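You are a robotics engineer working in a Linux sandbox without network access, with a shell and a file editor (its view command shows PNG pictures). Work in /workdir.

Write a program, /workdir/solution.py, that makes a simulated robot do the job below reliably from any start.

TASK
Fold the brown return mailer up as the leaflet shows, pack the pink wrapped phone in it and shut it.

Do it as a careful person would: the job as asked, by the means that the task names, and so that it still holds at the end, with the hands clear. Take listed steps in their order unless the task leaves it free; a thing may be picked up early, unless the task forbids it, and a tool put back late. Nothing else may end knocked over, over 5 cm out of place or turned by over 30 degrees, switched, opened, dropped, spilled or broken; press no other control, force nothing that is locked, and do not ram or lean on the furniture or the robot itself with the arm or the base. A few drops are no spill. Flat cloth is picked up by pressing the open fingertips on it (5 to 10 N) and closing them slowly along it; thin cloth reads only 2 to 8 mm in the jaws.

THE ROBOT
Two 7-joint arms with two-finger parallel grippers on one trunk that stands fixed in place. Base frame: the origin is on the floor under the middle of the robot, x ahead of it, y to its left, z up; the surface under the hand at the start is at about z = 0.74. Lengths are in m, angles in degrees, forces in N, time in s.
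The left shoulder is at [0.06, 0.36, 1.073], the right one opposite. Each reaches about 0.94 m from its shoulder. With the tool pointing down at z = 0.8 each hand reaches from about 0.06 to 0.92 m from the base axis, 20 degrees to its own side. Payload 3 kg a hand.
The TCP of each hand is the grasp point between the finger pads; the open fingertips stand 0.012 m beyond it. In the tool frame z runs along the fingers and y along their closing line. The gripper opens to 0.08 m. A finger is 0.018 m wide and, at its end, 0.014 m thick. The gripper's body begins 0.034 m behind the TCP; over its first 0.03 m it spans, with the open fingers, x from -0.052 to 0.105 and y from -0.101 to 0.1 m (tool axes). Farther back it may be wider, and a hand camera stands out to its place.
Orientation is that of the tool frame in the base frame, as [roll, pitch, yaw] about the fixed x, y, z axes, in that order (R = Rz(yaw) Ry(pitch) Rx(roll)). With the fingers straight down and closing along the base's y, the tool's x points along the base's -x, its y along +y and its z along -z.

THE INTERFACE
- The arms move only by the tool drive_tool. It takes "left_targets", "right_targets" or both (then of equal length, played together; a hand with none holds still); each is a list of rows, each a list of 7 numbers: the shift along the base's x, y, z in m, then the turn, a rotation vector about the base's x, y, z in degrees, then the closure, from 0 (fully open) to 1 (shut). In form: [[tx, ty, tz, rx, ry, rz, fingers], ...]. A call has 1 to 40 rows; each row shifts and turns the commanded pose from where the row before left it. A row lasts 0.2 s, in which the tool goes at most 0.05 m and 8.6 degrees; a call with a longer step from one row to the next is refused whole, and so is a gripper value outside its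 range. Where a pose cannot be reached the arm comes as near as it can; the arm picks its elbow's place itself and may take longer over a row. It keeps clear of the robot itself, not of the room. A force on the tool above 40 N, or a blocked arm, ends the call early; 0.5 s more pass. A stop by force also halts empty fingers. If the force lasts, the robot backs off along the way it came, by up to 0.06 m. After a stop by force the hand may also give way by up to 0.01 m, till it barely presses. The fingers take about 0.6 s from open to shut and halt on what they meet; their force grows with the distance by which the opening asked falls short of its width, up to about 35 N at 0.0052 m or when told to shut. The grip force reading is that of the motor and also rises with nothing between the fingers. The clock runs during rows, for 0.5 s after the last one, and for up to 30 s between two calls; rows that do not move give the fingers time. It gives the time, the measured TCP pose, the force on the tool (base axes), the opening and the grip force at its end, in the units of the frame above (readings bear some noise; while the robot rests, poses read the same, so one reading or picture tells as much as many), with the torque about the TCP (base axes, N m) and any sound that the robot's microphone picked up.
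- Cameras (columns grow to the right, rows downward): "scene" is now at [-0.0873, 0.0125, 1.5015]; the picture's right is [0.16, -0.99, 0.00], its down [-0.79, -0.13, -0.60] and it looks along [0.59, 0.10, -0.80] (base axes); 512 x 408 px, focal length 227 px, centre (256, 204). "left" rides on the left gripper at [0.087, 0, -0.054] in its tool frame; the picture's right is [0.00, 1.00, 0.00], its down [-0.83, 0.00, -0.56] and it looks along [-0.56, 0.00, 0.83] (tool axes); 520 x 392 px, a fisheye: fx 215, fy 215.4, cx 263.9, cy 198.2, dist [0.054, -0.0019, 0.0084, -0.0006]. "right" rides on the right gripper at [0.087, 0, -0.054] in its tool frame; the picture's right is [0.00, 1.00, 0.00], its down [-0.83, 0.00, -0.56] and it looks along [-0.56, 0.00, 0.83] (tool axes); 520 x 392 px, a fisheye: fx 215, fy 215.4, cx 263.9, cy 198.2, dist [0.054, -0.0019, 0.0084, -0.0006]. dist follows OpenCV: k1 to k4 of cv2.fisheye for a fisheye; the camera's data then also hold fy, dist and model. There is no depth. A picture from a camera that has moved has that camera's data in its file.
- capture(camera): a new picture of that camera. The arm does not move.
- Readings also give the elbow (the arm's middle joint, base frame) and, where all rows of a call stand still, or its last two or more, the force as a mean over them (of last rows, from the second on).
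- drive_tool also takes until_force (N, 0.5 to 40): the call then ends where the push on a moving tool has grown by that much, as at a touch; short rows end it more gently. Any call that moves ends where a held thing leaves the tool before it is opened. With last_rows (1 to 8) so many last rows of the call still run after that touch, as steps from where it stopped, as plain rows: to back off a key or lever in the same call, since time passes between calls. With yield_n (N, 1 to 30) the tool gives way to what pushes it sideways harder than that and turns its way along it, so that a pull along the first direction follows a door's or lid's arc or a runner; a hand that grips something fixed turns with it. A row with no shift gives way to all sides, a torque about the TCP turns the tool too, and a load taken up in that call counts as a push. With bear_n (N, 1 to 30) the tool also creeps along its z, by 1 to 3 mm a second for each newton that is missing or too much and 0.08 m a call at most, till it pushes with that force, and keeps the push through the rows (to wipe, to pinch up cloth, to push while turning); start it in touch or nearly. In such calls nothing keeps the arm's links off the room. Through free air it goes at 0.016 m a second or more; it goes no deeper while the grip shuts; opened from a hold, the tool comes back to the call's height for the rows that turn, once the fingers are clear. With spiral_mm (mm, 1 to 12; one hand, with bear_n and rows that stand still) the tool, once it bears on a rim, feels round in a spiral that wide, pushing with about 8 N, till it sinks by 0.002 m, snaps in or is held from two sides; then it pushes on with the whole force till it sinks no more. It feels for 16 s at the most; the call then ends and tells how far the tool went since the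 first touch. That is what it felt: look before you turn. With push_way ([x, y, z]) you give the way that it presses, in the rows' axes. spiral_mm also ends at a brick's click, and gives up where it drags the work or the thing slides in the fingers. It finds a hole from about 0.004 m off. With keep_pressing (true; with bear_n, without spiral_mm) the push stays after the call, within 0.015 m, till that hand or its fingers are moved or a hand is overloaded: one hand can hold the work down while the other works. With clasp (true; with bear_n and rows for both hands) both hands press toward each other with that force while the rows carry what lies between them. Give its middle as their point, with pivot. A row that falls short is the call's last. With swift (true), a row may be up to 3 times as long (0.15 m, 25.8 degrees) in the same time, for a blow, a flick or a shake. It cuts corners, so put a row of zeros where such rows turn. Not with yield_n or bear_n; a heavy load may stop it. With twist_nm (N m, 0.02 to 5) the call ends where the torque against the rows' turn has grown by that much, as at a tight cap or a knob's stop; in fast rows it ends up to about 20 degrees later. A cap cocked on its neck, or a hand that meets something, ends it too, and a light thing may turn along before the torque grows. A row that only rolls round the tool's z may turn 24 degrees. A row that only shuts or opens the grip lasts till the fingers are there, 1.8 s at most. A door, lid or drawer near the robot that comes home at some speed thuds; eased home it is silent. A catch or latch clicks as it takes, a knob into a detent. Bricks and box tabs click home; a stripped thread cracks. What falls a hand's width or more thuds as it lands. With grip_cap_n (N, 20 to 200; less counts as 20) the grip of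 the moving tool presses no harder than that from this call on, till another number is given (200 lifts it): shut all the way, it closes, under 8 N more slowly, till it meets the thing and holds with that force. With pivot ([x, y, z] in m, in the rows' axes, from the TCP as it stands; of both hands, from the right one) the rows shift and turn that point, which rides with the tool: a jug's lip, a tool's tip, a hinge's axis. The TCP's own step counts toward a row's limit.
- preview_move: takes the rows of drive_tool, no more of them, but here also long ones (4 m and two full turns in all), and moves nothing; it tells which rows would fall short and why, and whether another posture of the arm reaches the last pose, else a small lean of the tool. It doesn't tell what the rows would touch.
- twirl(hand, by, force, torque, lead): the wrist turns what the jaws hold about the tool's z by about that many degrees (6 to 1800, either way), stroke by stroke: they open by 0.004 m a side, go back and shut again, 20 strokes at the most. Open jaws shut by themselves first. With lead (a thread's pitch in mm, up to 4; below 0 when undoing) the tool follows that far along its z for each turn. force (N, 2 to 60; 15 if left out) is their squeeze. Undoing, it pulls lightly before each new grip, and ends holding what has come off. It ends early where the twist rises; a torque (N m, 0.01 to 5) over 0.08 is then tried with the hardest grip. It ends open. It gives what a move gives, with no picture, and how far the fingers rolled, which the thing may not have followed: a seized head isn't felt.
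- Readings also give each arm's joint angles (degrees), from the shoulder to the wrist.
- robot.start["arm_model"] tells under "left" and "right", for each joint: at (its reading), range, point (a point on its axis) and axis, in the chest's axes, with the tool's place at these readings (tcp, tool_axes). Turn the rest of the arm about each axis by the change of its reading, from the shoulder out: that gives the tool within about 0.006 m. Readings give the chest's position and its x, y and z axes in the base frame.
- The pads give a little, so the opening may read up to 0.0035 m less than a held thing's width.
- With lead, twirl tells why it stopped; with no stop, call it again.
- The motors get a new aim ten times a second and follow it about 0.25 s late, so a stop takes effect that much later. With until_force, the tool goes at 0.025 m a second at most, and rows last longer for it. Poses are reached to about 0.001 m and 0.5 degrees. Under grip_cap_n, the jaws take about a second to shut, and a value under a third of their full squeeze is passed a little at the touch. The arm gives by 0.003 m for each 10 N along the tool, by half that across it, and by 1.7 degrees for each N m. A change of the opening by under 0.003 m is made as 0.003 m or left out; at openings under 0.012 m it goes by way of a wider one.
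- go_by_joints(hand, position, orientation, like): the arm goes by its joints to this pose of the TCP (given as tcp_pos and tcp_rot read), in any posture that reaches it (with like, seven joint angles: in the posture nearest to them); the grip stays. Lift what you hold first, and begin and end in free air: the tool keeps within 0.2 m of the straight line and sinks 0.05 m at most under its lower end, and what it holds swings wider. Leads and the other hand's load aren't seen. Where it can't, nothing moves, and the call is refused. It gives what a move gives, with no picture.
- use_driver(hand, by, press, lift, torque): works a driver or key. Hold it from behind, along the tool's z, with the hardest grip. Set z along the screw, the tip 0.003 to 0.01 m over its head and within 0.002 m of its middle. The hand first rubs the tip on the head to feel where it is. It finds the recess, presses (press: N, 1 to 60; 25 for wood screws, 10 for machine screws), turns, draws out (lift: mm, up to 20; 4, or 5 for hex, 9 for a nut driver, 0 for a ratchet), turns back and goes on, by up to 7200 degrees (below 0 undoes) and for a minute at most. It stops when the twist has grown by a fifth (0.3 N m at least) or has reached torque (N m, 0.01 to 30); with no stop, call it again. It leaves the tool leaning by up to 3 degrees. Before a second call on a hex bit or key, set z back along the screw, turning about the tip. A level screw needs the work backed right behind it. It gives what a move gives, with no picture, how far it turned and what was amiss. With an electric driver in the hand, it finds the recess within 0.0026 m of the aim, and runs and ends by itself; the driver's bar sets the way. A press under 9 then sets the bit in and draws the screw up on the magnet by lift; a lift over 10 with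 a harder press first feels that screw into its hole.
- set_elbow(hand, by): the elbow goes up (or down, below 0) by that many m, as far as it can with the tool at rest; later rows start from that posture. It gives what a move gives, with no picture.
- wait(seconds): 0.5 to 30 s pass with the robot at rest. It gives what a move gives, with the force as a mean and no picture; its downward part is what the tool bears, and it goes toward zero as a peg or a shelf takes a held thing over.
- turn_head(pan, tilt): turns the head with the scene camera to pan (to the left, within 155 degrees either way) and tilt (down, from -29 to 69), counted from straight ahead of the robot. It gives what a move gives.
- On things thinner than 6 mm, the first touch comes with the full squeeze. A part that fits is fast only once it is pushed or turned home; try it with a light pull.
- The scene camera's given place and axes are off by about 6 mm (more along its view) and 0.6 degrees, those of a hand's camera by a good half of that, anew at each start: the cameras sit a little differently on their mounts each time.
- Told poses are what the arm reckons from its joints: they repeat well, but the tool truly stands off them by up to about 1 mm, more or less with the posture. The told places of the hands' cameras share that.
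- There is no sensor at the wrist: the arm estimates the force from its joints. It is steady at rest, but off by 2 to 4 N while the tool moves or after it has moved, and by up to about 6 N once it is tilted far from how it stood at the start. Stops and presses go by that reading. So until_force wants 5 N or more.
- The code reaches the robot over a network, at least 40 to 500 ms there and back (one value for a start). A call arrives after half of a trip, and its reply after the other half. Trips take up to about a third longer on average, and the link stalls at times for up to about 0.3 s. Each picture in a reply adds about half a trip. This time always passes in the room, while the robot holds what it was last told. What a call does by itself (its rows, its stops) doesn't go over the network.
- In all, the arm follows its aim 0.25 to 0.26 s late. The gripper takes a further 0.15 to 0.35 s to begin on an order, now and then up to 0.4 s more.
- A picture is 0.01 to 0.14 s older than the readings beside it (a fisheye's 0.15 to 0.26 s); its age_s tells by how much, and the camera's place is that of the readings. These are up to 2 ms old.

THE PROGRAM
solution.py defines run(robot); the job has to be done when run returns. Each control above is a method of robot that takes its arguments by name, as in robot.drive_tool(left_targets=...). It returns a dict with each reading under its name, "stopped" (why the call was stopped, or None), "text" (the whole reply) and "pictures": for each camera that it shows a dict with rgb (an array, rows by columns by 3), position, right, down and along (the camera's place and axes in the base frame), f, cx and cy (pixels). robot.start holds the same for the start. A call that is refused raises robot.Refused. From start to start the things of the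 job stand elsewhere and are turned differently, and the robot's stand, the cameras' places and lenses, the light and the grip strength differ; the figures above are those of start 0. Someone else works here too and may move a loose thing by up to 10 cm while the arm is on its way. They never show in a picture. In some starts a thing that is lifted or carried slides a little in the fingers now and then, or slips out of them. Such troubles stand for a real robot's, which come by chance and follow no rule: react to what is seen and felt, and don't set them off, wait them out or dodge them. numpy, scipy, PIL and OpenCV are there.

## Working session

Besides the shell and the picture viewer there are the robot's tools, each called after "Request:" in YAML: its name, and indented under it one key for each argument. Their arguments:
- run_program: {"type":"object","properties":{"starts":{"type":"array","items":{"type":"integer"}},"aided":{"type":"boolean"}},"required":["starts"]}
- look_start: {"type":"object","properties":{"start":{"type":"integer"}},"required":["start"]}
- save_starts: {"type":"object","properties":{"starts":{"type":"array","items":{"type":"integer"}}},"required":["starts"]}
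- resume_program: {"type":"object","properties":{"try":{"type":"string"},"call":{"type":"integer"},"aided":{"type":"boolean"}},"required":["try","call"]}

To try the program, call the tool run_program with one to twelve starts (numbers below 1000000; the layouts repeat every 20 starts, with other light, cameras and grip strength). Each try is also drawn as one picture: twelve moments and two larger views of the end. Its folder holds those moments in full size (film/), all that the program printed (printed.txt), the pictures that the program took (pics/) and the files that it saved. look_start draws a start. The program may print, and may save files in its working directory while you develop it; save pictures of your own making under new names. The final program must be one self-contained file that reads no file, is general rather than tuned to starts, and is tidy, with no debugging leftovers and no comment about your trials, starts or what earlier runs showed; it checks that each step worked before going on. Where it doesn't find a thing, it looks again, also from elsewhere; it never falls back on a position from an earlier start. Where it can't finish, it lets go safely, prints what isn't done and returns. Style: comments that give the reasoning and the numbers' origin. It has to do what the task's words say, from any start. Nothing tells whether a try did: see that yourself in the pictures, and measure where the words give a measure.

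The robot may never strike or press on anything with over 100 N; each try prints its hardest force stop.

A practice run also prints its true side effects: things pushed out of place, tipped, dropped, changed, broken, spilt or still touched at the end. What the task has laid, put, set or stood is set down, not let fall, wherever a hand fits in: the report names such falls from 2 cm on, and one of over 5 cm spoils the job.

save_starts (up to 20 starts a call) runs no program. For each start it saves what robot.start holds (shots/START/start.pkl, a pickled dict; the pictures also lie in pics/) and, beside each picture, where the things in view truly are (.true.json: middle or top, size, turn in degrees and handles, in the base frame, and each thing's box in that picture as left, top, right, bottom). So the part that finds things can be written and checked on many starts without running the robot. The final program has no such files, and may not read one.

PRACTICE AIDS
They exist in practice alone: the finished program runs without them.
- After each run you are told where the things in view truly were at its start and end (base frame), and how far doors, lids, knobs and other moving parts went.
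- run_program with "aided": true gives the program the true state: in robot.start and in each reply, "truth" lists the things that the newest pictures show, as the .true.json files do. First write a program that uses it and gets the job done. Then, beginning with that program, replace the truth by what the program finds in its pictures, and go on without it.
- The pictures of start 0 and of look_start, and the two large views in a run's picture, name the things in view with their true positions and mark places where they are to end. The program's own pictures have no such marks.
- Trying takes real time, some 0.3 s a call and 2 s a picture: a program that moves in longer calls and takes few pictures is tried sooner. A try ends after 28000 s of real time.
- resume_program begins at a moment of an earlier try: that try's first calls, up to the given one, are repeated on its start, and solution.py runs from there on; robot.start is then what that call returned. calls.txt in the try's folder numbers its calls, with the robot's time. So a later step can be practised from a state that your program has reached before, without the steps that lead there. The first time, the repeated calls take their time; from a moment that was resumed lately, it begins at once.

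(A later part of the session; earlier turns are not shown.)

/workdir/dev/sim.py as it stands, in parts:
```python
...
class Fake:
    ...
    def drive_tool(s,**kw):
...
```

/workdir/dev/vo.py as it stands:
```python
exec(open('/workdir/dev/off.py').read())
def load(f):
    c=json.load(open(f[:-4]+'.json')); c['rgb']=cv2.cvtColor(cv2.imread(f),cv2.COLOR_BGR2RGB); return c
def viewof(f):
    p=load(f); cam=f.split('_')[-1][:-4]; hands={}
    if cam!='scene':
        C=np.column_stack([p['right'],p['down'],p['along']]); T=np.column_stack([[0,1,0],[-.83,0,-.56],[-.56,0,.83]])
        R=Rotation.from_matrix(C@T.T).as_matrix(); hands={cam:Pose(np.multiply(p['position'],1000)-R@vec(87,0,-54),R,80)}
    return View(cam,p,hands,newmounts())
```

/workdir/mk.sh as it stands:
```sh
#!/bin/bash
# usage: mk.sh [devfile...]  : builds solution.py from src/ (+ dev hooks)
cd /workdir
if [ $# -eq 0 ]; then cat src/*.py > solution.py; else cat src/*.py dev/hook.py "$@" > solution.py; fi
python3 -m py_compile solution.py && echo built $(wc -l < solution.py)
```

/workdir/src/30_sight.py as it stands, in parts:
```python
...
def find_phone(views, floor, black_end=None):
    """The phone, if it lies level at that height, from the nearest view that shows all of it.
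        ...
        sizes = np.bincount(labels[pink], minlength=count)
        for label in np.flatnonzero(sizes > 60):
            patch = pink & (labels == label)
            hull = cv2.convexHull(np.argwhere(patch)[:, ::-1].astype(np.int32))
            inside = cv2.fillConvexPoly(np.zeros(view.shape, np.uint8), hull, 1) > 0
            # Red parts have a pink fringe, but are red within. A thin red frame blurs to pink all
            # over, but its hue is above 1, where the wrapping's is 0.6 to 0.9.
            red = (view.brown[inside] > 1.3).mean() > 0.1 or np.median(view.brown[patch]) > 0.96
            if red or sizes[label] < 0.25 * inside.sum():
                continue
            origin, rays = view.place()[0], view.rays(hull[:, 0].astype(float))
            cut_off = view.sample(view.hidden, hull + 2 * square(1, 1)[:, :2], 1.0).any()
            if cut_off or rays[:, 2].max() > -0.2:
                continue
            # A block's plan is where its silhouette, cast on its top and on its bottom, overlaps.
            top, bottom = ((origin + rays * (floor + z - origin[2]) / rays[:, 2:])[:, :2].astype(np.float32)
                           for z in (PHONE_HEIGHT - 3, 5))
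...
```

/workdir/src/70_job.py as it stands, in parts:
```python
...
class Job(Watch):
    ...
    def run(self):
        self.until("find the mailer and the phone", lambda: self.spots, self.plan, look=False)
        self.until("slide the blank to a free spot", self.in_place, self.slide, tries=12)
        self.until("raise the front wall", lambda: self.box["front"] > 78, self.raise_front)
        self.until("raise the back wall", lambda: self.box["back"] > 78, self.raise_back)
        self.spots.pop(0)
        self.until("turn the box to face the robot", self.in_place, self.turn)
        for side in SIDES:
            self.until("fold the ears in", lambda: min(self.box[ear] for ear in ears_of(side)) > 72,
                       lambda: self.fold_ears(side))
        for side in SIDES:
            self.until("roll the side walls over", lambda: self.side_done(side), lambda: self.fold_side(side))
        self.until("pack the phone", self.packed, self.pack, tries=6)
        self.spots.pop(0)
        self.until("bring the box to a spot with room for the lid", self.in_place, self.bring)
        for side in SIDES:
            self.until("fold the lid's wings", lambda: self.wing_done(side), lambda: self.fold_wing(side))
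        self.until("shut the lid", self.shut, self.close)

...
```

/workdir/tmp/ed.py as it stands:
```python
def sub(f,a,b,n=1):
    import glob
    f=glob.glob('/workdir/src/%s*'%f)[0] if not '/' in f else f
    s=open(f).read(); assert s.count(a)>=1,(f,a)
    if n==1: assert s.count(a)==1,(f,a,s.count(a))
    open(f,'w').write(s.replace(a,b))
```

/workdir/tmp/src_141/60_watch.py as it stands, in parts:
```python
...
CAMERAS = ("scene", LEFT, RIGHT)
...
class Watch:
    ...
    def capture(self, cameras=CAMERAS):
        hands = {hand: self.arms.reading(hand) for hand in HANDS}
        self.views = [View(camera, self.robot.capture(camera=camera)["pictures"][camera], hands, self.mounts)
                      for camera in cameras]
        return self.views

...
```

View /workdir/tmp/v.png

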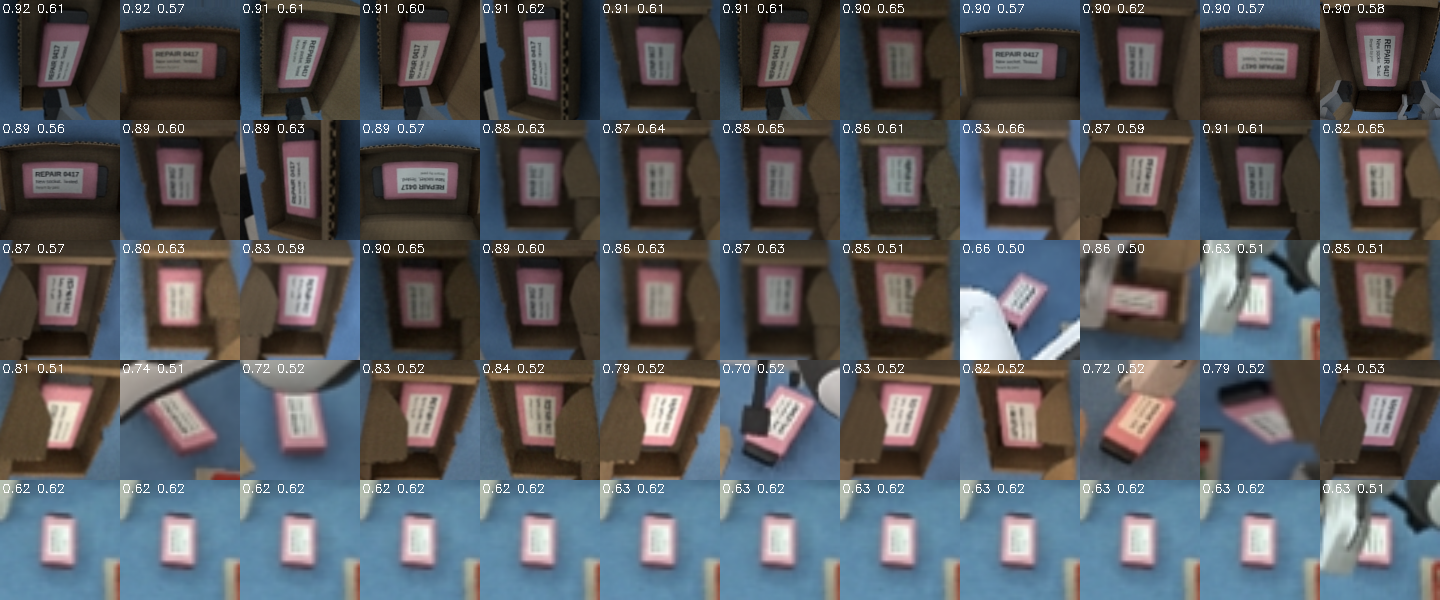

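```bash
cd /workdir; python3 - <<'E'
exec(open('/workdir/tmp/ed.py').read())
sub('30','sizes[label] < 0.25 * inside.sum()','sizes[label] < 0.35 * inside.sum()')
E
awk '{printf "%s:%s%s ", $1, int($2), substr($4,1,1)}' runs/142_start1088/calls.txt | cut -c600-1400; echo; grep -n "def hand_blocks" -A16 src/*.py | cut -c1-150; sed -n 1,22p src/10_arms.py; sed -n 90,136p src/10_arms.py
```

```text
6:133c 87:133c 88:133c 89:136d 90:144d 91:146d 92:148d 93:150d 94:152d 95:152c 96:153c 97:153c 98:155g 99:156g 100:157g 101:160d 102:162d 103:163g 104:165d 105:167g 106:167c 107:167c 108:167c 109:171d 110:174d 111:178d 112:180d 113:185d 114:189d 115:192d 116:195d 117:197d 118:200d 119:202g 120:203d 121:205d 122:205c 123:206c 124:206c 125:209d 126:210g 127:213d 128:215d 129:216d 130:216c 131:217c 132:217c 133:220d 134:223d 135:227d 136:229d 137:232d 138:236d 139:237d 140:243d 141:247d 142:251d 143:255d 144:259d 145:261d 146:264d 147:266d 148:269d 149:270g 150:272d 151:273d 152:273c 153:274c 154:274c 155:279d 156:280g 157:282g 158:284d 159:285g 160:286g 161:288g 162:290d 163:290c 164:290c 165:291c 166:293d 167:297d 168:298d 169:300d 170:302d 171:305d 172:305c 173:305c 174:305c 175:307g 176:30

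src/20_card.py:132:def hand_blocks(width):
src/20_card.py-133-    """A hand as blocks (low corner, high corner) in its tool frame."""
src/20_card.py-134-    half = width / 2
src/20_card.py-135-    blocks = [((-32, -102, -100), (32, 102, -44)), ((-22, -102, -44), (22, 102, -34)),  # body
src/20_card.py-136-              ((-52, -17, -83), (-26, 17, -42)),  # the box opposite the camera
src/20_card.py-137-              ((-50, -50, -270), (50, 50, -100)),  # wrist
src/20_card.py-138-              ((-9, half, -6), (9, half + 14, TIP)), ((-9, -half - 14, -6), (9, -half, TIP)),
src/20_card.py-139-              ((-11, half + 2, -34), (11, half + 26, -6)), ((-11, -half - 26, -34), (11, -half - 2, -6)),
src/20_card.py-140-              ((30, -18, -80), (105, 18, -44))]  # camera; must stay last
src/20_card.py-141-    return np.array(blocks, float)
src/20_card.py-142-
src/20_card.py-143-
src/20_card.py-144-def block_points(low, high, spacing):
src/20_card.py-145-    lines = [np.linspace(a, b, int(np.ceil((b - a) / spacing)) + 1) for a, b in zip(low, high)]
src/20_card.py-146-    return np.stack(np.meshgrid(*lines), axis=-1).reshape(-1, 3)
src/20_card.py-147-
src/20_card.py-148-
# ---------------------------------------------------------------------------------------------
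# The arms
# ---------------------------------------------------------------------------------------------

TIP = 12.4  # the fingertips stand this far beyond the TCP
HALF_FINGER = 9.0  # half of a finger's width, along the tool's x
FINGER = 14.0  # a finger's thickness, along the closing line
PAD_GIVE = 0.3  # by how much fingertips and card yield to a light touch
OPEN = 80.0
FAST = 45.0  # mm a row; the robot allows 50
TURN = 8.0  # degrees a row; the robot allows 8.6
SHOULDERS = {hand: vec(60, 360 * OUTWARD[hand], 333) for hand in HANDS}  # z over the table
# How far the elbows swing outward about the line from shoulder to wrist. Each wrist bulges 125 mm
# toward the other arm, and this turns the bulge away.
ELBOWS = {LEFT: 42, RIGHT: 35}


class Pose(NamedTuple):
    """Where a hand is to be, how wide its jaws are (None: as before) and how fast it goes there."""

    p: np.ndarray
    R: np.ndarray
        self.table = {hand: 740.0 for hand in HANDS}  # as each arm reckons it; set by touch
        self.set_frame(0, 0, 0)
        self.aim = {}
        for hand in HANDS:
            self.aim[hand] = self.reading(hand)

    def set_frame(self, x, y, yaw):
        self.origin, self.axes = vec(x, y), spin(Z, yaw)

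    def to_base(self, hand, pose):
        return pose.turned(self.axes).moved(self.origin + Z * self.table[hand])

    def to_frame(self, hand, pose):
        return pose.moved(-self.origin - Z * self.table[hand]).turned(self.axes.T)

    def reading(self, hand):
        R = Rotation.from_euler("xyz", self.reply[hand + "_tcp_rot"], degrees=True).as_matrix()
        return Pose(np.multiply(self.reply[hand + "_tcp_pos"], 1000), R, self.width(hand))

    def aimed(self, hand):
        return self.to_frame(hand, self.aim[hand]).slow(FAST)

    def actual(self, hand):
        return self.to_frame(hand, self.reading(hand))

    def width(self, hand):
        return 1000 * self.reply[hand + "_gripper_width"]

    def force(self, hand):
        return self.axes.T @ self.reply[hand + "_ft_force"]

    def resync(self, hand):
        """Rows are relative to the robot's own aim, which a stop sets back to where the hand is."""
        self.aim[hand] = self.reading(hand).jaws(self.aim[hand].w)

    def legs(self, hand, way):
        """For each pose of a way: the step to it as a row would give it, and the rows that it takes."""
        legs, last = [], self.aim[hand]
        for pose in way:
            pose = self.to_base(hand, pose.jaws(last.w) if pose.w is None else pose)
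            shift = pose.p - last.p
            turn = Rotation.from_matrix(pose.R @ last.R.T).as_rotvec(degrees=True)
            count = max(np.linalg.norm(shift) / pose.speed, np.linalg.norm(turn) / TURN)
            legs.append(Leg(np.r_[shift / 1000, turn], max(1, int(np.ceil(count - 1e-6))), pose))
            last = pose
        return legs
```

```bash
cd /workdir; cat > solution.py <<'E'
import numpy as np
def run(robot):
    def rows(d,n): return [[*(np.array(d)/1000/n).tolist(),0,0,0,0.2]]*n
    def go(R,**kw): return robot.drive_tool(left_targets=R,**kw)
    def show(r): return (round(r['left_tcp_pos'][2]*1000,1),r['left_ft_force'],r['left_wrist_torque'][0],(r['stopped'] or '')[:18])
    print(show(robot.start),robot.start['left_joint angles'])
    r=go(rows([0,0,11],3)+rows([0,0,31],1)+rows([0,-94,-7],3)+rows([0,0,-24],3)); z0=r['left_tcp_pos'][2]*1000; print(show(r),r['left_joint angles'])
    for c in ('scene','right'): robot.capture(camera=c)
    for n in (9,9,9,18,18,18,9,9):
        r=go(rows([0,0,-11],n)); print(n,show(r))
        r=go(rows([0,0,z0-r['left_tcp_pos'][2]*1000 if r['stopped'] else 11],3)+rows([0,0,0],1))
    for k in range(11):
        r=go(rows([0,0,-1],1)); print(k+1,show(r))
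    for c in ('scene','right'): robot.capture(camera=c)
E
```

```text
(no output)
```

Request:
resume_program:
  try: "142_start1088"
  call: 113

```text
start 1088: the program ran to its end; ended at 237 s after 32 calls; force stops 0; side effects: return box is still touched; picture: runs/143_start1088/film.png
truly, at the start (base frame, m): brown return mailer middle [0.449, 0.175, 0.741], turned -54.0 degrees; pink wrapped phone middle [0.614, -0.053, 0.751], turned 10.0 degrees; brown return mailer inside top [0.453, 0.177, 0.743], turned -54.0 degrees; red front shell middle [0.564, -0.268, 0.751], turned -90.0 degrees; brown return mailer left lid wing middle [0.513, 0.341, 0.741], turned to 0.0 degrees (shut 90.0, open 0.0); green keypad board middle [0.564, -0.353, 0.754], turned -90.0 degrees; brown return mailer left back ear middle [0.443, 0.308, 0.741], turned to 0.0 degrees (shut 90.0, open 0.0); brown return mailer lid middle [0.568, 0.261, 0.741], turned to -0.0 degrees (shut 90.0, open 0.0); brown return mailer tuck flap middle [0.624, 0.3, 0.741], turned to -0.0 degrees (shut 90.0, open 0.0); brown return mailer right inner wall middle [0.547, 0.039, 0.741], turned to 0.0 degrees (shut 90.0, open 0.0); brown return mailer back wall middle [0.51, 0.218, 0.741], turned to -0.0 degrees (shut 90.0, open 0.0); white keypad middle [0.424, -0.268, 0.756], turned -90.0 degrees; large parts board middle [0.506, -0.354, 0.746], turned -90.0 degrees; brown return mailer left outer wall middle [0.382, 0.269, 0.741], turned to -0.0 degrees (shut 90.0, open 0.0); brown return mailer left wall top middle [0.367, 0.29, 0.741], turned to 0.0 degrees (shut 90.0, open 0.0); brown return mailer left inner wall middle [0.352, 0.311, 0.741], turned to 0.0 degrees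 (shut 90.0, open 0.0)
truly, at the end (base frame, m): brown return mailer middle [0.461, 0.122, 0.741], turned 0.0 degrees; pink wrapped phone middle [0.662, -0.141, 0.751], turned 0.0 degrees; brown return mailer inside top [0.461, 0.126, 0.743], turned 0.0 degrees; brown return mailer front wall middle [0.462, 0.049, 0.745], turned to 9.7 degrees (shut 90.0, open 0.0); brown return mailer left front ear middle [0.35, 0.049, 0.745], turned to 0.0 degrees (shut 90.0, open 0.0); brown return mailer right outer wall middle [0.577, 0.123, 0.742], turned to 0.9 degrees (shut 90.0, open 0.0); brown return mailer right front ear middle [0.574, 0.05, 0.745], turned to 0.0 degrees (shut 90.0, open 0.0); brown return mailer back wall middle [0.461, 0.196, 0.746], turned to 12.2 degrees (shut 90.0, open 0.0); brown return mailer right wall top middle [0.603, 0.123, 0.742], turned to -0.0 degrees (shut 90.0, open 0.0); brown return mailer right back ear middle [0.573, 0.195, 0.746], turned to 0.1 degrees (shut 90.0, open 0.0); brown return mailer left outer wall middle [0.345, 0.122, 0.742], turned to 0.9 degrees (shut 90.0, open 0.0); brown return mailer right inner wall middle [0.628, 0.123, 0.743], turned to 0.0 degrees (shut 90.0, open 0.0); brown return mailer left wall top middle [0.319, 0.121, 0.742], turned to 0.0 degrees (shut 90.0, open 0.0); brown return mailer left back ear middle [0.349, 0.194, 0.746], turned to 0.0 degrees (shut 90.0, open 0.0); brown return mailer lid middle [0.461, 0.266, 0.762], turned to 0.2 degrees (shut 90.0, open 0.0); brown return mailer left inner wall middle [0.294, 0.121, 0.743], turned to 0.0 degrees (shut 90.0, open 0.0)
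truly, parts that move: brown return mailer left lid wing turns from 90 (shut) to 0 (open) degrees: 0 at the start, 0 to 0.1 on the way, 0.1 at the end; brown return mailer left back ear turns from 90 (shut) to 0 (open) degrees: 0 at the start, 0 to 0 on the way, 0 at the end; brown return mailer lid turns from 90 (shut) to 0 (open) degrees: -0 at the start, -0 to 0.4 on the way, 0.2 at the end; brown return mailer tuck flap turns from 90 (shut) to 0 (open) degrees: -0 at the start, -0 to -0 on the way, 0 at the end; brown return mailer right inner wall turns from 90 (shut) to 0 (open) degrees: 0 at the start, 0 to 0 on the way, 0 at the end; brown return mailer back wall turns from 90 (shut) to 0 (open) degrees: -0 at the start, -0 to 37.5 on the way, 12.2 at the end; brown return mailer left outer wall turns from 90 (shut) to 0 (open) degrees: -0 at the start, -0 to 2.2 on the way, 0.9 at the end; brown return mailer left wall top turns from 90 (shut) to 0 (open) degrees: 0 at the start, 0 to 0 on the way, 0 at the end
(757.0, [-1.8, 2.5, 19.7], 0.29, '') [129.7, -52.0, -130.8, 139.8, -64.9, 14.5, -37.6]
(764.2, [-2.1, 0.5, 8.8], 0.28, '') [145.6, -51.7, -132.3, 134.3, -66.0, 12.3, -24.4]
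9 (757.1, [-3.1, 1.5, 17.1], 0.27, '')
9 (757.2, [-1.5, 2.2, 16.7], 0.23, '')
9 (757.2, [-2.3, 0.8, 18.4], 0.22, '')
18 (757.1, [-0.6, 0.4, 14.6], 0.23, '')
18 (757.2, [-1.4, 2.7, 14.3], 0.02, '')
18 (757.2, [-0.8, 1.7, 14.0], -0.05, '')
9 (757.4, [-2.4, 0.6, 11.7], 0.02, '')
9 (757.3, [-1.8, 0.7, 11.4], 0.06, '')
1 (763.0, [-0.4, -0.5, 0.3], -0.07, '')
2 (762.2, [-1.1, -0.7, 0.3], -0.03, '')
3 (761.0, [-0.7, -0.8, 0.5], 0.01, '')
4 (760.1, [-0.3, -0.8, 0.7], 0.01, '')
5 (759.0, [-0.7, -0.1, -0.3], -0.07, '')
6 (757.9, [-0.4, -1.2, 0.0], 0.01, '')
7 (757.5, [-0.8, 0.0, 1.3], -0.02, '')
8 (757.5, [-0.7, -0.5, 2.3], -0.03, '')
9 (757.4, [-0.7, -0.3, 5.1], 0.0, '')
10 (757.4, [-1.1, 0.2, 7.9], 0.0, '')
11 (757.5, [-1.5, 0.6, 10.6], 0.01, '')
```

```bash
cd /workdir; cat > solution.py <<'E'
import numpy as np
def run(robot):
    def rows(d,n): return [[*(np.array(d)/1000/n).tolist(),0,0,0,0.2]]*n
    def go(R,**kw): return robot.drive_tool(left_targets=R,**kw)
    def show(r): return (round(r['left_tcp_pos'][2]*1000,1),r['left_ft_force'],r['right_ft_force'],(r['stopped'] or '')[:18])
    r=go(rows([0,0,11],3)+rows([0,0,31],1)+rows([0,-94,-7],3)+rows([0,0,-24],3)+rows([0,0,-11],9)); print(show(r))
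    for name,R in [('asis',rows([0,0,-24],3)+rows([0,0,-11],9))]*4+[('pause',rows([0,0,-24],3)+rows([0,0,0],2)+rows([0,0,-11],9))]*4+[('slow',rows([0,0,-24],3)+rows([0,0,-11],14))]*4:
        r=go(rows([0,0,20],2)+rows([0,0,0],2)); r=go(rows([0,0,785.4-r['left_tcp_pos'][2]*1000],2)+rows([0,0,0],2))
        r=go(R); print(name,show(r))
E
```

```text
(no output)
```

Request:
resume_program:
  try: "142_start1088"
  call: 113

```text
start 1088: the program ran to its end; ended at 269 s after 37 calls; force stops 0; side effects: return box is still touched; picture: runs/144_start1088/film.png
truly, at the start (base frame, m): brown return mailer middle [0.449, 0.175, 0.741], turned -54.0 degrees; pink wrapped phone middle [0.614, -0.053, 0.751], turned 10.0 degrees; brown return mailer inside top [0.453, 0.177, 0.743], turned -54.0 degrees; red front shell middle [0.564, -0.268, 0.751], turned -90.0 degrees; brown return mailer left lid wing middle [0.513, 0.341, 0.741], turned to 0.0 degrees (shut 90.0, open 0.0); green keypad board middle [0.564, -0.353, 0.754], turned -90.0 degrees; brown return mailer left back ear middle [0.443, 0.308, 0.741], turned to 0.0 degrees (shut 90.0, open 0.0); brown return mailer lid middle [0.568, 0.261, 0.741], turned to -0.0 degrees (shut 90.0, open 0.0); brown return mailer tuck flap middle [0.624, 0.3, 0.741], turned to -0.0 degrees (shut 90.0, open 0.0); brown return mailer right inner wall middle [0.547, 0.039, 0.741], turned to 0.0 degrees (shut 90.0, open 0.0); brown return mailer back wall middle [0.51, 0.218, 0.741], turned to -0.0 degrees (shut 90.0, open 0.0); white keypad middle [0.424, -0.268, 0.756], turned -90.0 degrees; large parts board middle [0.506, -0.354, 0.746], turned -90.0 degrees; brown return mailer left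 outer wall middle [0.382, 0.269, 0.741], turned to -0.0 degrees (shut 90.0, open 0.0); brown return mailer left wall top middle [0.367, 0.29, 0.741], turned to 0.0 degrees (shut 90.0, open 0.0); brown return mailer left inner wall middle [0.352, 0.311, 0.741], turned to 0.0 degrees (shut 90.0, open 0.0)
truly, at the end (base frame, m): brown return mailer middle [0.461, 0.123, 0.741], turned 0.0 degrees; brown return mailer inside top [0.461, 0.127, 0.743], turned 0.0 degrees; brown return mailer front wall middle [0.462, 0.049, 0.745], turned to 9.3 degrees (shut 90.0, open 0.0); brown return mailer left front ear middle [0.35, 0.05, 0.745], turned to 0.0 degrees (shut 90.0, open 0.0); brown return mailer right outer wall middle [0.577, 0.124, 0.742], turned to 0.8 degrees (shut 90.0, open 0.0); brown return mailer right front ear middle [0.573, 0.051, 0.745], turned to 0.0 degrees (shut 90.0, open 0.0); brown return mailer back wall middle [0.461, 0.196, 0.746], turned to 12.3 degrees (shut 90.0, open 0.0); brown return mailer right wall top middle [0.603, 0.124, 0.742], turned to -0.0 degrees (shut 90.0, open 0.0); brown return mailer right back ear middle [0.572, 0.196, 0.746], turned to 0.1 degrees (shut 90.0, open 0.0); brown return mailer left outer wall middle [0.345, 0.122, 0.742], turned to 0.8 degrees (shut 90.0, open 0.0); brown return mailer right inner wall middle [0.628, 0.124, 0.743], turned to 0.0 degrees (shut 90.0, open 0.0); brown return mailer left wall top middle [0.319, 0.122, 0.742], turned to 0.0 degrees (shut 90.0, open 0.0); brown return mailer left back ear middle [0.349, 0.194, 0.746], turned to 0.0 degrees (shut 90.0, open 0.0); brown return mailer lid middle [0.46, 0.267, 0.762], turned to 0.1 degrees (shut 90.0, open 0.0); brown return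 mailer left inner wall middle [0.294, 0.122, 0.743], turned to 0.0 degrees (shut 90.0, open 0.0); brown return mailer right lid wing middle [0.558, 0.269, 0.762], turned to 0.2 degrees (shut 90.0, open 0.0)
truly, parts that move: brown return mailer left lid wing turns from 90 (shut) to 0 (open) degrees: 0 at the start, 0 to 0.1 on the way, 0.1 at the end; brown return mailer left back ear turns from 90 (shut) to 0 (open) degrees: 0 at the start, 0 to 0 on the way, 0 at the end; brown return mailer lid turns from 90 (shut) to 0 (open) degrees: -0 at the start, -0 to 0.4 on the way, 0.1 at the end; brown return mailer tuck flap turns from 90 (shut) to 0 (open) degrees: -0 at the start, -0 to -0 on the way, 0 at the end; brown return mailer right inner wall turns from 90 (shut) to 0 (open) degrees: 0 at the start, 0 to 0 on the way, 0 at the end; brown return mailer back wall turns from 90 (shut) to 0 (open) degrees: -0 at the start, -0 to 12.4 on the way, 12.3 at the end; brown return mailer left outer wall turns from 90 (shut) to 0 (open) degrees: -0 at the start, -0 to 2.2 on the way, 0.8 at the end; brown return mailer left wall top turns from 90 (shut) to 0 (open) degrees: 0 at the start, 0 to 0 on the way, 0 at the end
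(757.4, [-3.4, 1.9, 17.4], [-0.9, -1.5, -3.1], '')
asis (757.2, [-3.3, 1.7, 17.1], [-0.3, -1.0, -2.9], '')
asis (757.2, [-2.6, 0.4, 17.7], [-0.3, -1.0, -2.4], '')
asis (757.2, [-2.4, 1.0, 15.9], [-0.3, -0.6, -2.4], '')
asis (757.2, [-2.3, 0.6, 17.2], [-0.6, 0.4, -0.7], '')
pause (757.3, [-3.7, 0.5, 17.1], [-0.6, 0.4, -0.4], '')
pause (757.3, [-3.1, 2.3, 18.9], [-0.6, 0.4, -0.5], '')
pause (757.4, [-3.4, 0.9, 16.7], [-0.5, 0.6, -0.6], '')
pause (757.3, [-3.0, 2.5, 16.8], [-0.7, 0.8, -0.3], '')
slow (757.2, [-3.0, 1.4, 19.3], [-0.2, 0.9, -0.1], '')
slow (757.3, [-2.6, 1.1, 20.3], [0.1, 0.8, 0.0], '')
slow (757.2, [-3.1, 1.9, 19.2], [0.2, 0.9, 0.0], '')
slow (757.2, [-1.9, 1.6, 18.3], [0.2, 0.8, 0.1], '')
```

```bash
cd /workdir; python3 - <<'E'
exec(open('/workdir/tmp/ed.py').read())
sub('70','''lambda: self.box["front"] > 78, self.raise_front)''','''lambda: self.box["front"] > 78, self.raise_front, tries=6)''')
E
./mk.sh; awk 'length>120' solution.py | wc -l; cp solution.py tmp/solution_145.py; rm -rf tmp/src_145; cp -r src tmp/src_145; export OMP_NUM_THREADS=1; cat > tmp/c.py <<'E'
exec(open('/workdir/dev/vo.py').read())
bad=none=good=0
for d in sorted(glob.glob('shots/*')):
    T={}
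    for c in CAMERAS:
        for t in json.load(open(f'{d}/pics/000_{c}.true.json'))['things']: T[t['name']]=t
    for c in CAMERAS:
        p=find_phone([viewof(f'{d}/pics/000_{c}.png')],740)
        if p is None: none+=1
        elif np.linalg.norm(p.middle[:2]-np.multiply(T['pink wrapped phone']['centre'][:2],1000))>45: bad+=1; print(d,c,p)
        else: good+=1
print(good,none,bad)
E
python3 tmp/c.py
```

```text
built 2103
0
242 118 0
```

Request:
run_program:
  starts: [1043]

```text
start 1043: the program ran to its end; ended at 845 s after 501 calls; force stops 0; side effects: none; picture: runs/145_start1043/film.png
truly, at the start (base frame, m): brown return mailer middle [0.469, 0.141, 0.741], turned -39.0 degrees; pink wrapped phone middle [0.502, -0.094, 0.751], turned 8.0 degrees; brown return mailer inside top [0.472, 0.144, 0.743], turned -39.0 degrees; red front shell middle [0.564, -0.218, 0.751], turned -90.0 degrees; brown return mailer left lid wing middle [0.487, 0.317, 0.741], turned to 0.0 degrees (shut 90.0, open 0.0); brown return mailer lid middle [0.562, 0.254, 0.741], turned to -0.0 degrees (shut 90.0, open 0.0); brown return mailer left back ear middle [0.429, 0.268, 0.741], turned to 0.0 degrees (shut 90.0, open 0.0); brown return mailer tuck flap middle [0.606, 0.307, 0.741], turned to -0.0 degrees (shut 90.0, open 0.0); brown return mailer back wall middle [0.516, 0.198, 0.741], turned to -0.0 degrees (shut 90.0, open 0.0); brown return mailer right front ear middle [0.51, 0.014, 0.741], turned to -0.0 degrees (shut 90.0, open 0.0); brown return mailer right inner wall middle [0.599, 0.035, 0.741], turned to 0.0 degrees (shut 90.0, open 0.0); white keypad middle [0.424, -0.218, 0.756], turned -90.0 degrees; brown return mailer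 right wall top middle [0.579, 0.051, 0.741], turned to 0.0 degrees (shut 90.0, open 0.0); green keypad board middle [0.564, -0.303, 0.754], turned -90.0 degrees; brown return mailer left outer wall middle [0.38, 0.214, 0.741], turned to -0.0 degrees (shut 90.0, open 0.0); brown return mailer right outer wall middle [0.559, 0.067, 0.741], turned to -0.0 degrees (shut 90.0, open 0.0)
truly, at the end (base frame, m): brown return mailer left wall top middle [0.413, 0.218, 0.786], turned to 94.3 degrees (shut 90.0, open 0.0); brown return mailer right wall top middle [0.413, 0.037, 0.787], turned to 88.0 degrees (shut 90.0, open 0.0); brown return mailer left outer wall middle [0.413, 0.221, 0.764], turned to 89.4 degrees (shut 90.0, open 0.0); brown return mailer right outer wall middle [0.413, 0.034, 0.764], turned to 89.4 degrees (shut 90.0, open 0.0); brown return mailer left lid wing middle [0.413, 0.208, 0.768], turned to 95.2 degrees (shut 90.0, open 0.0); brown return mailer right lid wing middle [0.412, 0.047, 0.768], turned to 94.6 degrees (shut 90.0, open 0.0); brown return mailer right inner wall middle [0.413, 0.041, 0.765], turned to 91.1 degrees (shut 90.0, open 0.0); brown return mailer left inner wall middle [0.413, 0.214, 0.764], turned to 84.8 degrees (shut 90.0, open 0.0); brown return mailer lid middle [0.413, 0.128, 0.784], turned to 91.1 degrees (shut 90.0, open 0.0); brown return mailer back wall middle [0.464, 0.128, 0.764], turned to 91.5 degrees (shut 90.0, open 0.0); brown return mailer front wall middle [0.361, 0.128, 0.764], turned to 89.0 degrees (shut 90.0, open 0.0); white keypad middle [0.424, -0.218, 0.756], turned -90.0 degrees; red front shell middle [0.564, -0.218, 0.751], turned -90.0 degrees; small display middle [0.424, -0.303, 0.755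], turned -90.0 degrees; large parts board middle [0.507, -0.303, 0.746], turned -90.0 degrees; green keypad board middle [0.564, -0.303, 0.754], turned -90.0 degrees
truly, parts that move: brown return mailer left lid wing turns from 90 (shut) to 0 (open) degrees: 0 at the start, -0.6 to 158.2 on the way, 95.2 at the end; brown return mailer lid turns from 90 (shut) to 0 (open) degrees: -0 at the start, -61.2 to 91.1 on the way, 91.1 at the end; brown return mailer left back ear turns from 90 (shut) to 0 (open) degrees: 0 at the start, -23.6 to 156.6 on the way, 89.4 at the end; brown return mailer tuck flap turns from 90 (shut) to 0 (open) degrees: -0 at the start, -0.8 to 118.8 on the way, 88.3 at the end; brown return mailer back wall turns from 90 (shut) to 0 (open) degrees: -0 at the start, -0 to 146.1 on the way, 91.5 at the end; brown return mailer right front ear turns from 90 (shut) to 0 (open) degrees: -0 at the start, -27.3 to 167.5 on the way, 89.4 at the end; brown return mailer right inner wall turns from 90 (shut) to 0 (open) degrees: 0 at the start, 0 to 108 on the way, 91.1 at the end; brown return mailer right wall top turns from 90 (shut) to 0 (open) degrees: 0 at the start, -0.1 to 98.8 on the way, 88 at the end
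The mailer is folded, with the phone in it, and shut.
```

Request:
run_program:
  starts: [4004,4005,4006,4009,4010,4011,4012,4014,4018,4019]

```text
start 4004: the program ran to its end; ended at 835 s after 510 calls; force stops 0; side effects: none; picture: runs/146_start4004/film.png
truly, at the start (base frame, m): brown return mailer middle [0.565, 0.133, 0.741], turned 35.0 degrees; pink wrapped phone middle [0.482, -0.133, 0.751], turned 158.0 degrees; brown return mailer inside top [0.563, 0.136, 0.743], turned 35.0 degrees; brown return mailer right lid wing middle [0.559, 0.311, 0.741], turned to 0.0 degrees (shut 90.0, open 0.0); brown return mailer right back ear middle [0.614, 0.257, 0.741], turned to 0.0 degrees (shut 90.0, open 0.0); brown return mailer lid middle [0.481, 0.253, 0.741], turned to -0.0 degrees (shut 90.0, open 0.0); brown return mailer back wall middle [0.522, 0.194, 0.741], turned to -0.0 degrees (shut 90.0, open 0.0); brown return mailer right outer wall middle [0.66, 0.2, 0.741], turned to -0.0 degrees (shut 90.0, open 0.0); brown return mailer right wall top middle [0.681, 0.215, 0.741], turned to 0.0 degrees (shut 90.0, open 0.0); brown return mailer right inner wall middle [0.701, 0.229, 0.741], turned to 0.0 degrees (shut 90.0, open 0.0); brown return mailer tuck flap middle [0.441, 0.309, 0.741], turned to -0.0 degrees (shut 90.0, open 0.0); red front shell middle [0.564, -0.268, 0.751], turned -90.0 degrees; brown return mailer left front ear middle [0.515, 0.009, 0.741], turned to -0.0 degrees (shut 90.0, open 0.0); white keypad middle [0.424, -0.268, 0.756], turned -90.0 degrees; brown return mailer right front ear middle [0.698, 0.138, 0.741], turned to -0.0 degrees (shut 90.0, open 0.0); brown return mailer left lid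 wing middle [0.4, 0.198, 0.741], turned to 0.0 degrees (shut 90.0, open 0.0)
truly, at the end (base frame, m): brown return mailer right wall top middle [0.416, 0.003, 0.786], turned to 90.9 degrees (shut 90.0, open 0.0); brown return mailer left wall top middle [0.416, 0.184, 0.786], turned to 93.8 degrees (shut 90.0, open 0.0); brown return mailer right outer wall middle [0.416, 0.0, 0.764], turned to 89.4 degrees (shut 90.0, open 0.0); brown return mailer left outer wall middle [0.416, 0.187, 0.764], turned to 89.4 degrees (shut 90.0, open 0.0); brown return mailer right lid wing middle [0.415, 0.013, 0.768], turned to 94.7 degrees (shut 90.0, open 0.0); brown return mailer left lid wing middle [0.416, 0.174, 0.768], turned to 96.3 degrees (shut 90.0, open 0.0); brown return mailer right inner wall middle [0.416, 0.007, 0.765], turned to 88.2 degrees (shut 90.0, open 0.0); brown return mailer left inner wall middle [0.416, 0.18, 0.764], turned to 85.3 degrees (shut 90.0, open 0.0); brown return mailer lid middle [0.417, 0.093, 0.784], turned to 91.1 degrees (shut 90.0, open 0.0); brown return mailer back wall middle [0.467, 0.093, 0.764], turned to 91.5 degrees (shut 90.0, open 0.0); brown return mailer front wall middle [0.364, 0.094, 0.764], turned to 89.0 degrees (shut 90.0, open 0.0); white keypad middle [0.424, -0.268, 0.756], turned -90.0 degrees; red front shell middle [0.564, -0.268, 0.751], turned -90.0 degrees; small display middle [0.424, -0.353, 0.755], turned -90.0 degrees; large parts board middle [0.507, -0.353, 0.746], turned -90.0 degrees; green keypad board middle [0.564, -0.353, 0.754], turned -90.0 degrees
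truly, parts that move: brown return mailer right lid wing turns from 90 (shut) to 0 (open) degrees: 0 at the start, 0 to 161.1 on the way, 94.7 at the end; brown return mailer right back ear turns from 90 (shut) to 0 (open) degrees: 0 at the start, -23.5 to 162.2 on the way, 89.4 at the end; brown return mailer lid turns from 90 (shut) to 0 (open) degrees: -0 at the start, -66.2 to 91.1 on the way, 91.1 at the end; brown return mailer back wall turns from 90 (shut) to 0 (open) degrees: -0 at the start, -0 to 146.1 on the way, 91.5 at the end; brown return mailer right outer wall turns from 90 (shut) to 0 (open) degrees: -0 at the start, -0 to 90.6 on the way, 89.4 at the end; brown return mailer right wall top turns from 90 (shut) to 0 (open) degrees: 0 at the start, 0 to 98.6 on the way, 90.9 at the end; brown return mailer right inner wall turns from 90 (shut) to 0 (open) degrees: 0 at the start, 0 to 107.1 on the way, 88.2 at the end; brown return mailer tuck flap turns from 90 (shut) to 0 (open) degrees: -0 at the start, -0.6 to 120.5 on the way, 88.3 at the end
Trying again to slide the blank to a free spot: the phone has slipped out of the jaws
The mailer is folded, with the phone in it, and shut.

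start 4005: the program ran to its end; ended at 843 s after 508 calls; force stops 0; side effects: none; picture: runs/146_start4005/film.png
truly, at the start (base frame, m): brown return mailer middle [0.392, 0.106, 0.741], turned -113.0 degrees; pink wrapped phone middle [0.368, -0.133, 0.751], turned 164.0 degrees; brown return mailer inside top [0.395, 0.105, 0.743], turned -113.0 degrees; brown return mailer right lid wing middle [0.491, -0.041, 0.741], turned to 0.0 degrees (shut 90.0, open 0.0); brown return mailer left inner wall middle [0.456, 0.26, 0.741], turned to 0.0 degrees (shut 90.0, open 0.0); brown return mailer left back ear middle [0.502, 0.181, 0.741], turned to 0.0 degrees (shut 90.0, open 0.0); brown return mailer left wall top middle [0.447, 0.237, 0.741], turned to 0.0 degrees (shut 90.0, open 0.0); brown return mailer left outer wall middle [0.437, 0.213, 0.741], turned to -0.0 degrees (shut 90.0, open 0.0); brown return mailer left lid wing middle [0.566, 0.139, 0.741], turned to 0.0 degrees (shut 90.0, open 0.0); brown return mailer right back ear middle [0.416, -0.025, 0.741], turned to 0.0 degrees (shut 90.0, open 0.0); brown return mailer tuck flap middle [0.59, 0.023, 0.741], turned to -0.0 degrees (shut 90.0, open 0.0); brown return mailer left front ear middle [0.368, 0.237, 0.741], turned to -0.0 degrees (shut 90.0, open 0.0); red front shell middle [0.514, -0.368, 0.751], turned -90.0 degrees; brown return mailer lid middle [0.527, 0.05, 0.741], turned to -0.0 degrees (shut 90.0, open 0.0); brown return mailer back wall middle [0.46, 0.077, 0.741], turned to -0.0 degrees (shut 90.0, open 0.0); leaflet middle [0.772, 0.071, 0.873], turned -77.0 degrees
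truly, at the end (base frame, m): brown return mailer right wall top middle [0.416, 0.001, 0.787], turned to 87.4 degrees (shut 90.0, open 0.0); brown return mailer left wall top middle [0.417, 0.182, 0.786], turned to 92.3 degrees (shut 90.0, open 0.0); brown return mailer right outer wall middle [0.416, -0.002, 0.764], turned to 89.4 degrees (shut 90.0, open 0.0); brown return mailer right lid wing middle [0.415, 0.011, 0.768], turned to 94.6 degrees (shut 90.0, open 0.0); brown return mailer left outer wall middle [0.417, 0.185, 0.764], turned to 89.4 degrees (shut 90.0, open 0.0); brown return mailer left lid wing middle [0.417, 0.172, 0.768], turned to 95.5 degrees (shut 90.0, open 0.0); brown return mailer right inner wall middle [0.416, 0.005, 0.765], turned to 91.7 degrees (shut 90.0, open 0.0); brown return mailer left inner wall middle [0.417, 0.178, 0.765], turned to 86.8 degrees (shut 90.0, open 0.0); brown return mailer lid middle [0.417, 0.091, 0.784], turned to 91.1 degrees (shut 90.0, open 0.0); brown return mailer back wall middle [0.467, 0.091, 0.764], turned to 91.5 degrees (shut 90.0, open 0.0); brown return mailer front wall middle [0.365, 0.092, 0.764], turned to 89.0 degrees (shut 90.0, open 0.0); white keypad middle [0.374, -0.368, 0.756], turned -90.0 degrees; red front shell middle [0.514, -0.368, 0.751], turned -90.0 degrees; leaflet middle [0.772, 0.071, 0.873], turned -77.0 degrees; small display middle [0.374, -0.453, 0.755], turned -90.0 degrees; green keypad board middle [0.514, -0.453, 0.754], turned -90.0 degrees
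truly, parts that move: brown return mailer right lid wing turns from 90 (shut) to 0 (open) degrees: 0 at the start, -0.2 to 159.6 on the way, 94.6 at the end; brown return mailer left inner wall turns from 90 (shut) to 0 (open) degrees: 0 at the start, 0 to 101.8 on the way, 86.8 at the end; brown return mailer left back ear turns from 90 (shut) to 0 (open) degrees: 0 at the start, -27.8 to 161.9 on the way, 89.4 at the end; brown return mailer left wall top turns from 90 (shut) to 0 (open) degrees: 0 at the start, -0.3 to 99.3 on the way, 92.3 at the end; brown return mailer left outer wall turns from 90 (shut) to 0 (open) degrees: -0 at the start, -0.4 to 90.6 on the way, 89.4 at the end; brown return mailer left lid wing turns from 90 (shut) to 0 (open) degrees: 0 at the start, -0.4 to 163.7 on the way, 95.5 at the end; brown return mailer right back ear turns from 90 (shut) to 0 (open) degrees: 0 at the start, -27.8 to 165 on the way, 89.4 at the end; brown return mailer tuck flap turns from 90 (shut) to 0 (open) degrees: -0 at the start, -0.3 to 117.3 on the way, 88.3 at the end
The mailer is folded, with the phone in it, and shut.

start 4006: the program ran to its end; ended at 904 s after 501 calls; force stops 0; side effects: none; picture: runs/146_start4006/film.png
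truly, at the start (base frame, m): brown return mailer middle [0.395, 0.112, 0.741], turned -115.0 degrees; pink wrapped phone middle [0.407, -0.13, 0.751], turned 29.0 degrees; brown return mailer inside top [0.399, 0.11, 0.743], turned -115.0 degrees; brown return mailer right lid wing middle [0.489, -0.039, 0.741], turned to 0.0 degrees (shut 90.0, open 0.0); red front shell middle [0.464, -0.268, 0.751], turned -90.0 degrees; brown return mailer right back ear middle [0.414, -0.02, 0.741], turned to 0.0 degrees (shut 90.0, open 0.0); brown return mailer tuck flap middle [0.591, 0.021, 0.741], turned to -0.0 degrees (shut 90.0, open 0.0); brown return mailer lid middle [0.528, 0.05, 0.741], turned to -0.0 degrees (shut 90.0, open 0.0); green keypad board middle [0.464, -0.353, 0.754], turned -90.0 degrees; leaflet middle [0.776, 0.212, 0.873], turned -90.0 degrees; brown return mailer right inner wall middle [0.325, -0.04, 0.741], turned to 0.0 degrees (shut 90.0, open 0.0); white keypad middle [0.324, -0.268, 0.756], turned -90.0 degrees; brown return mailer right wall top middle [0.336, -0.017, 0.741], turned to 0.0 degrees (shut 90.0, open 0.0); brown return mailer right outer wall middle [0.347, 0.006, 0.741], turned to -0.0 degrees (shut 90.0, open 0.0); brown return mailer back wall middle [0.463, 0.081, 0.741], turned to -0.0 degrees (shut 90.0, open 0.0); brown return mailer left inner wall middle [0.465, 0.263, 0.741], turned to 0.0 degrees (shut 90.0, open 0.0)
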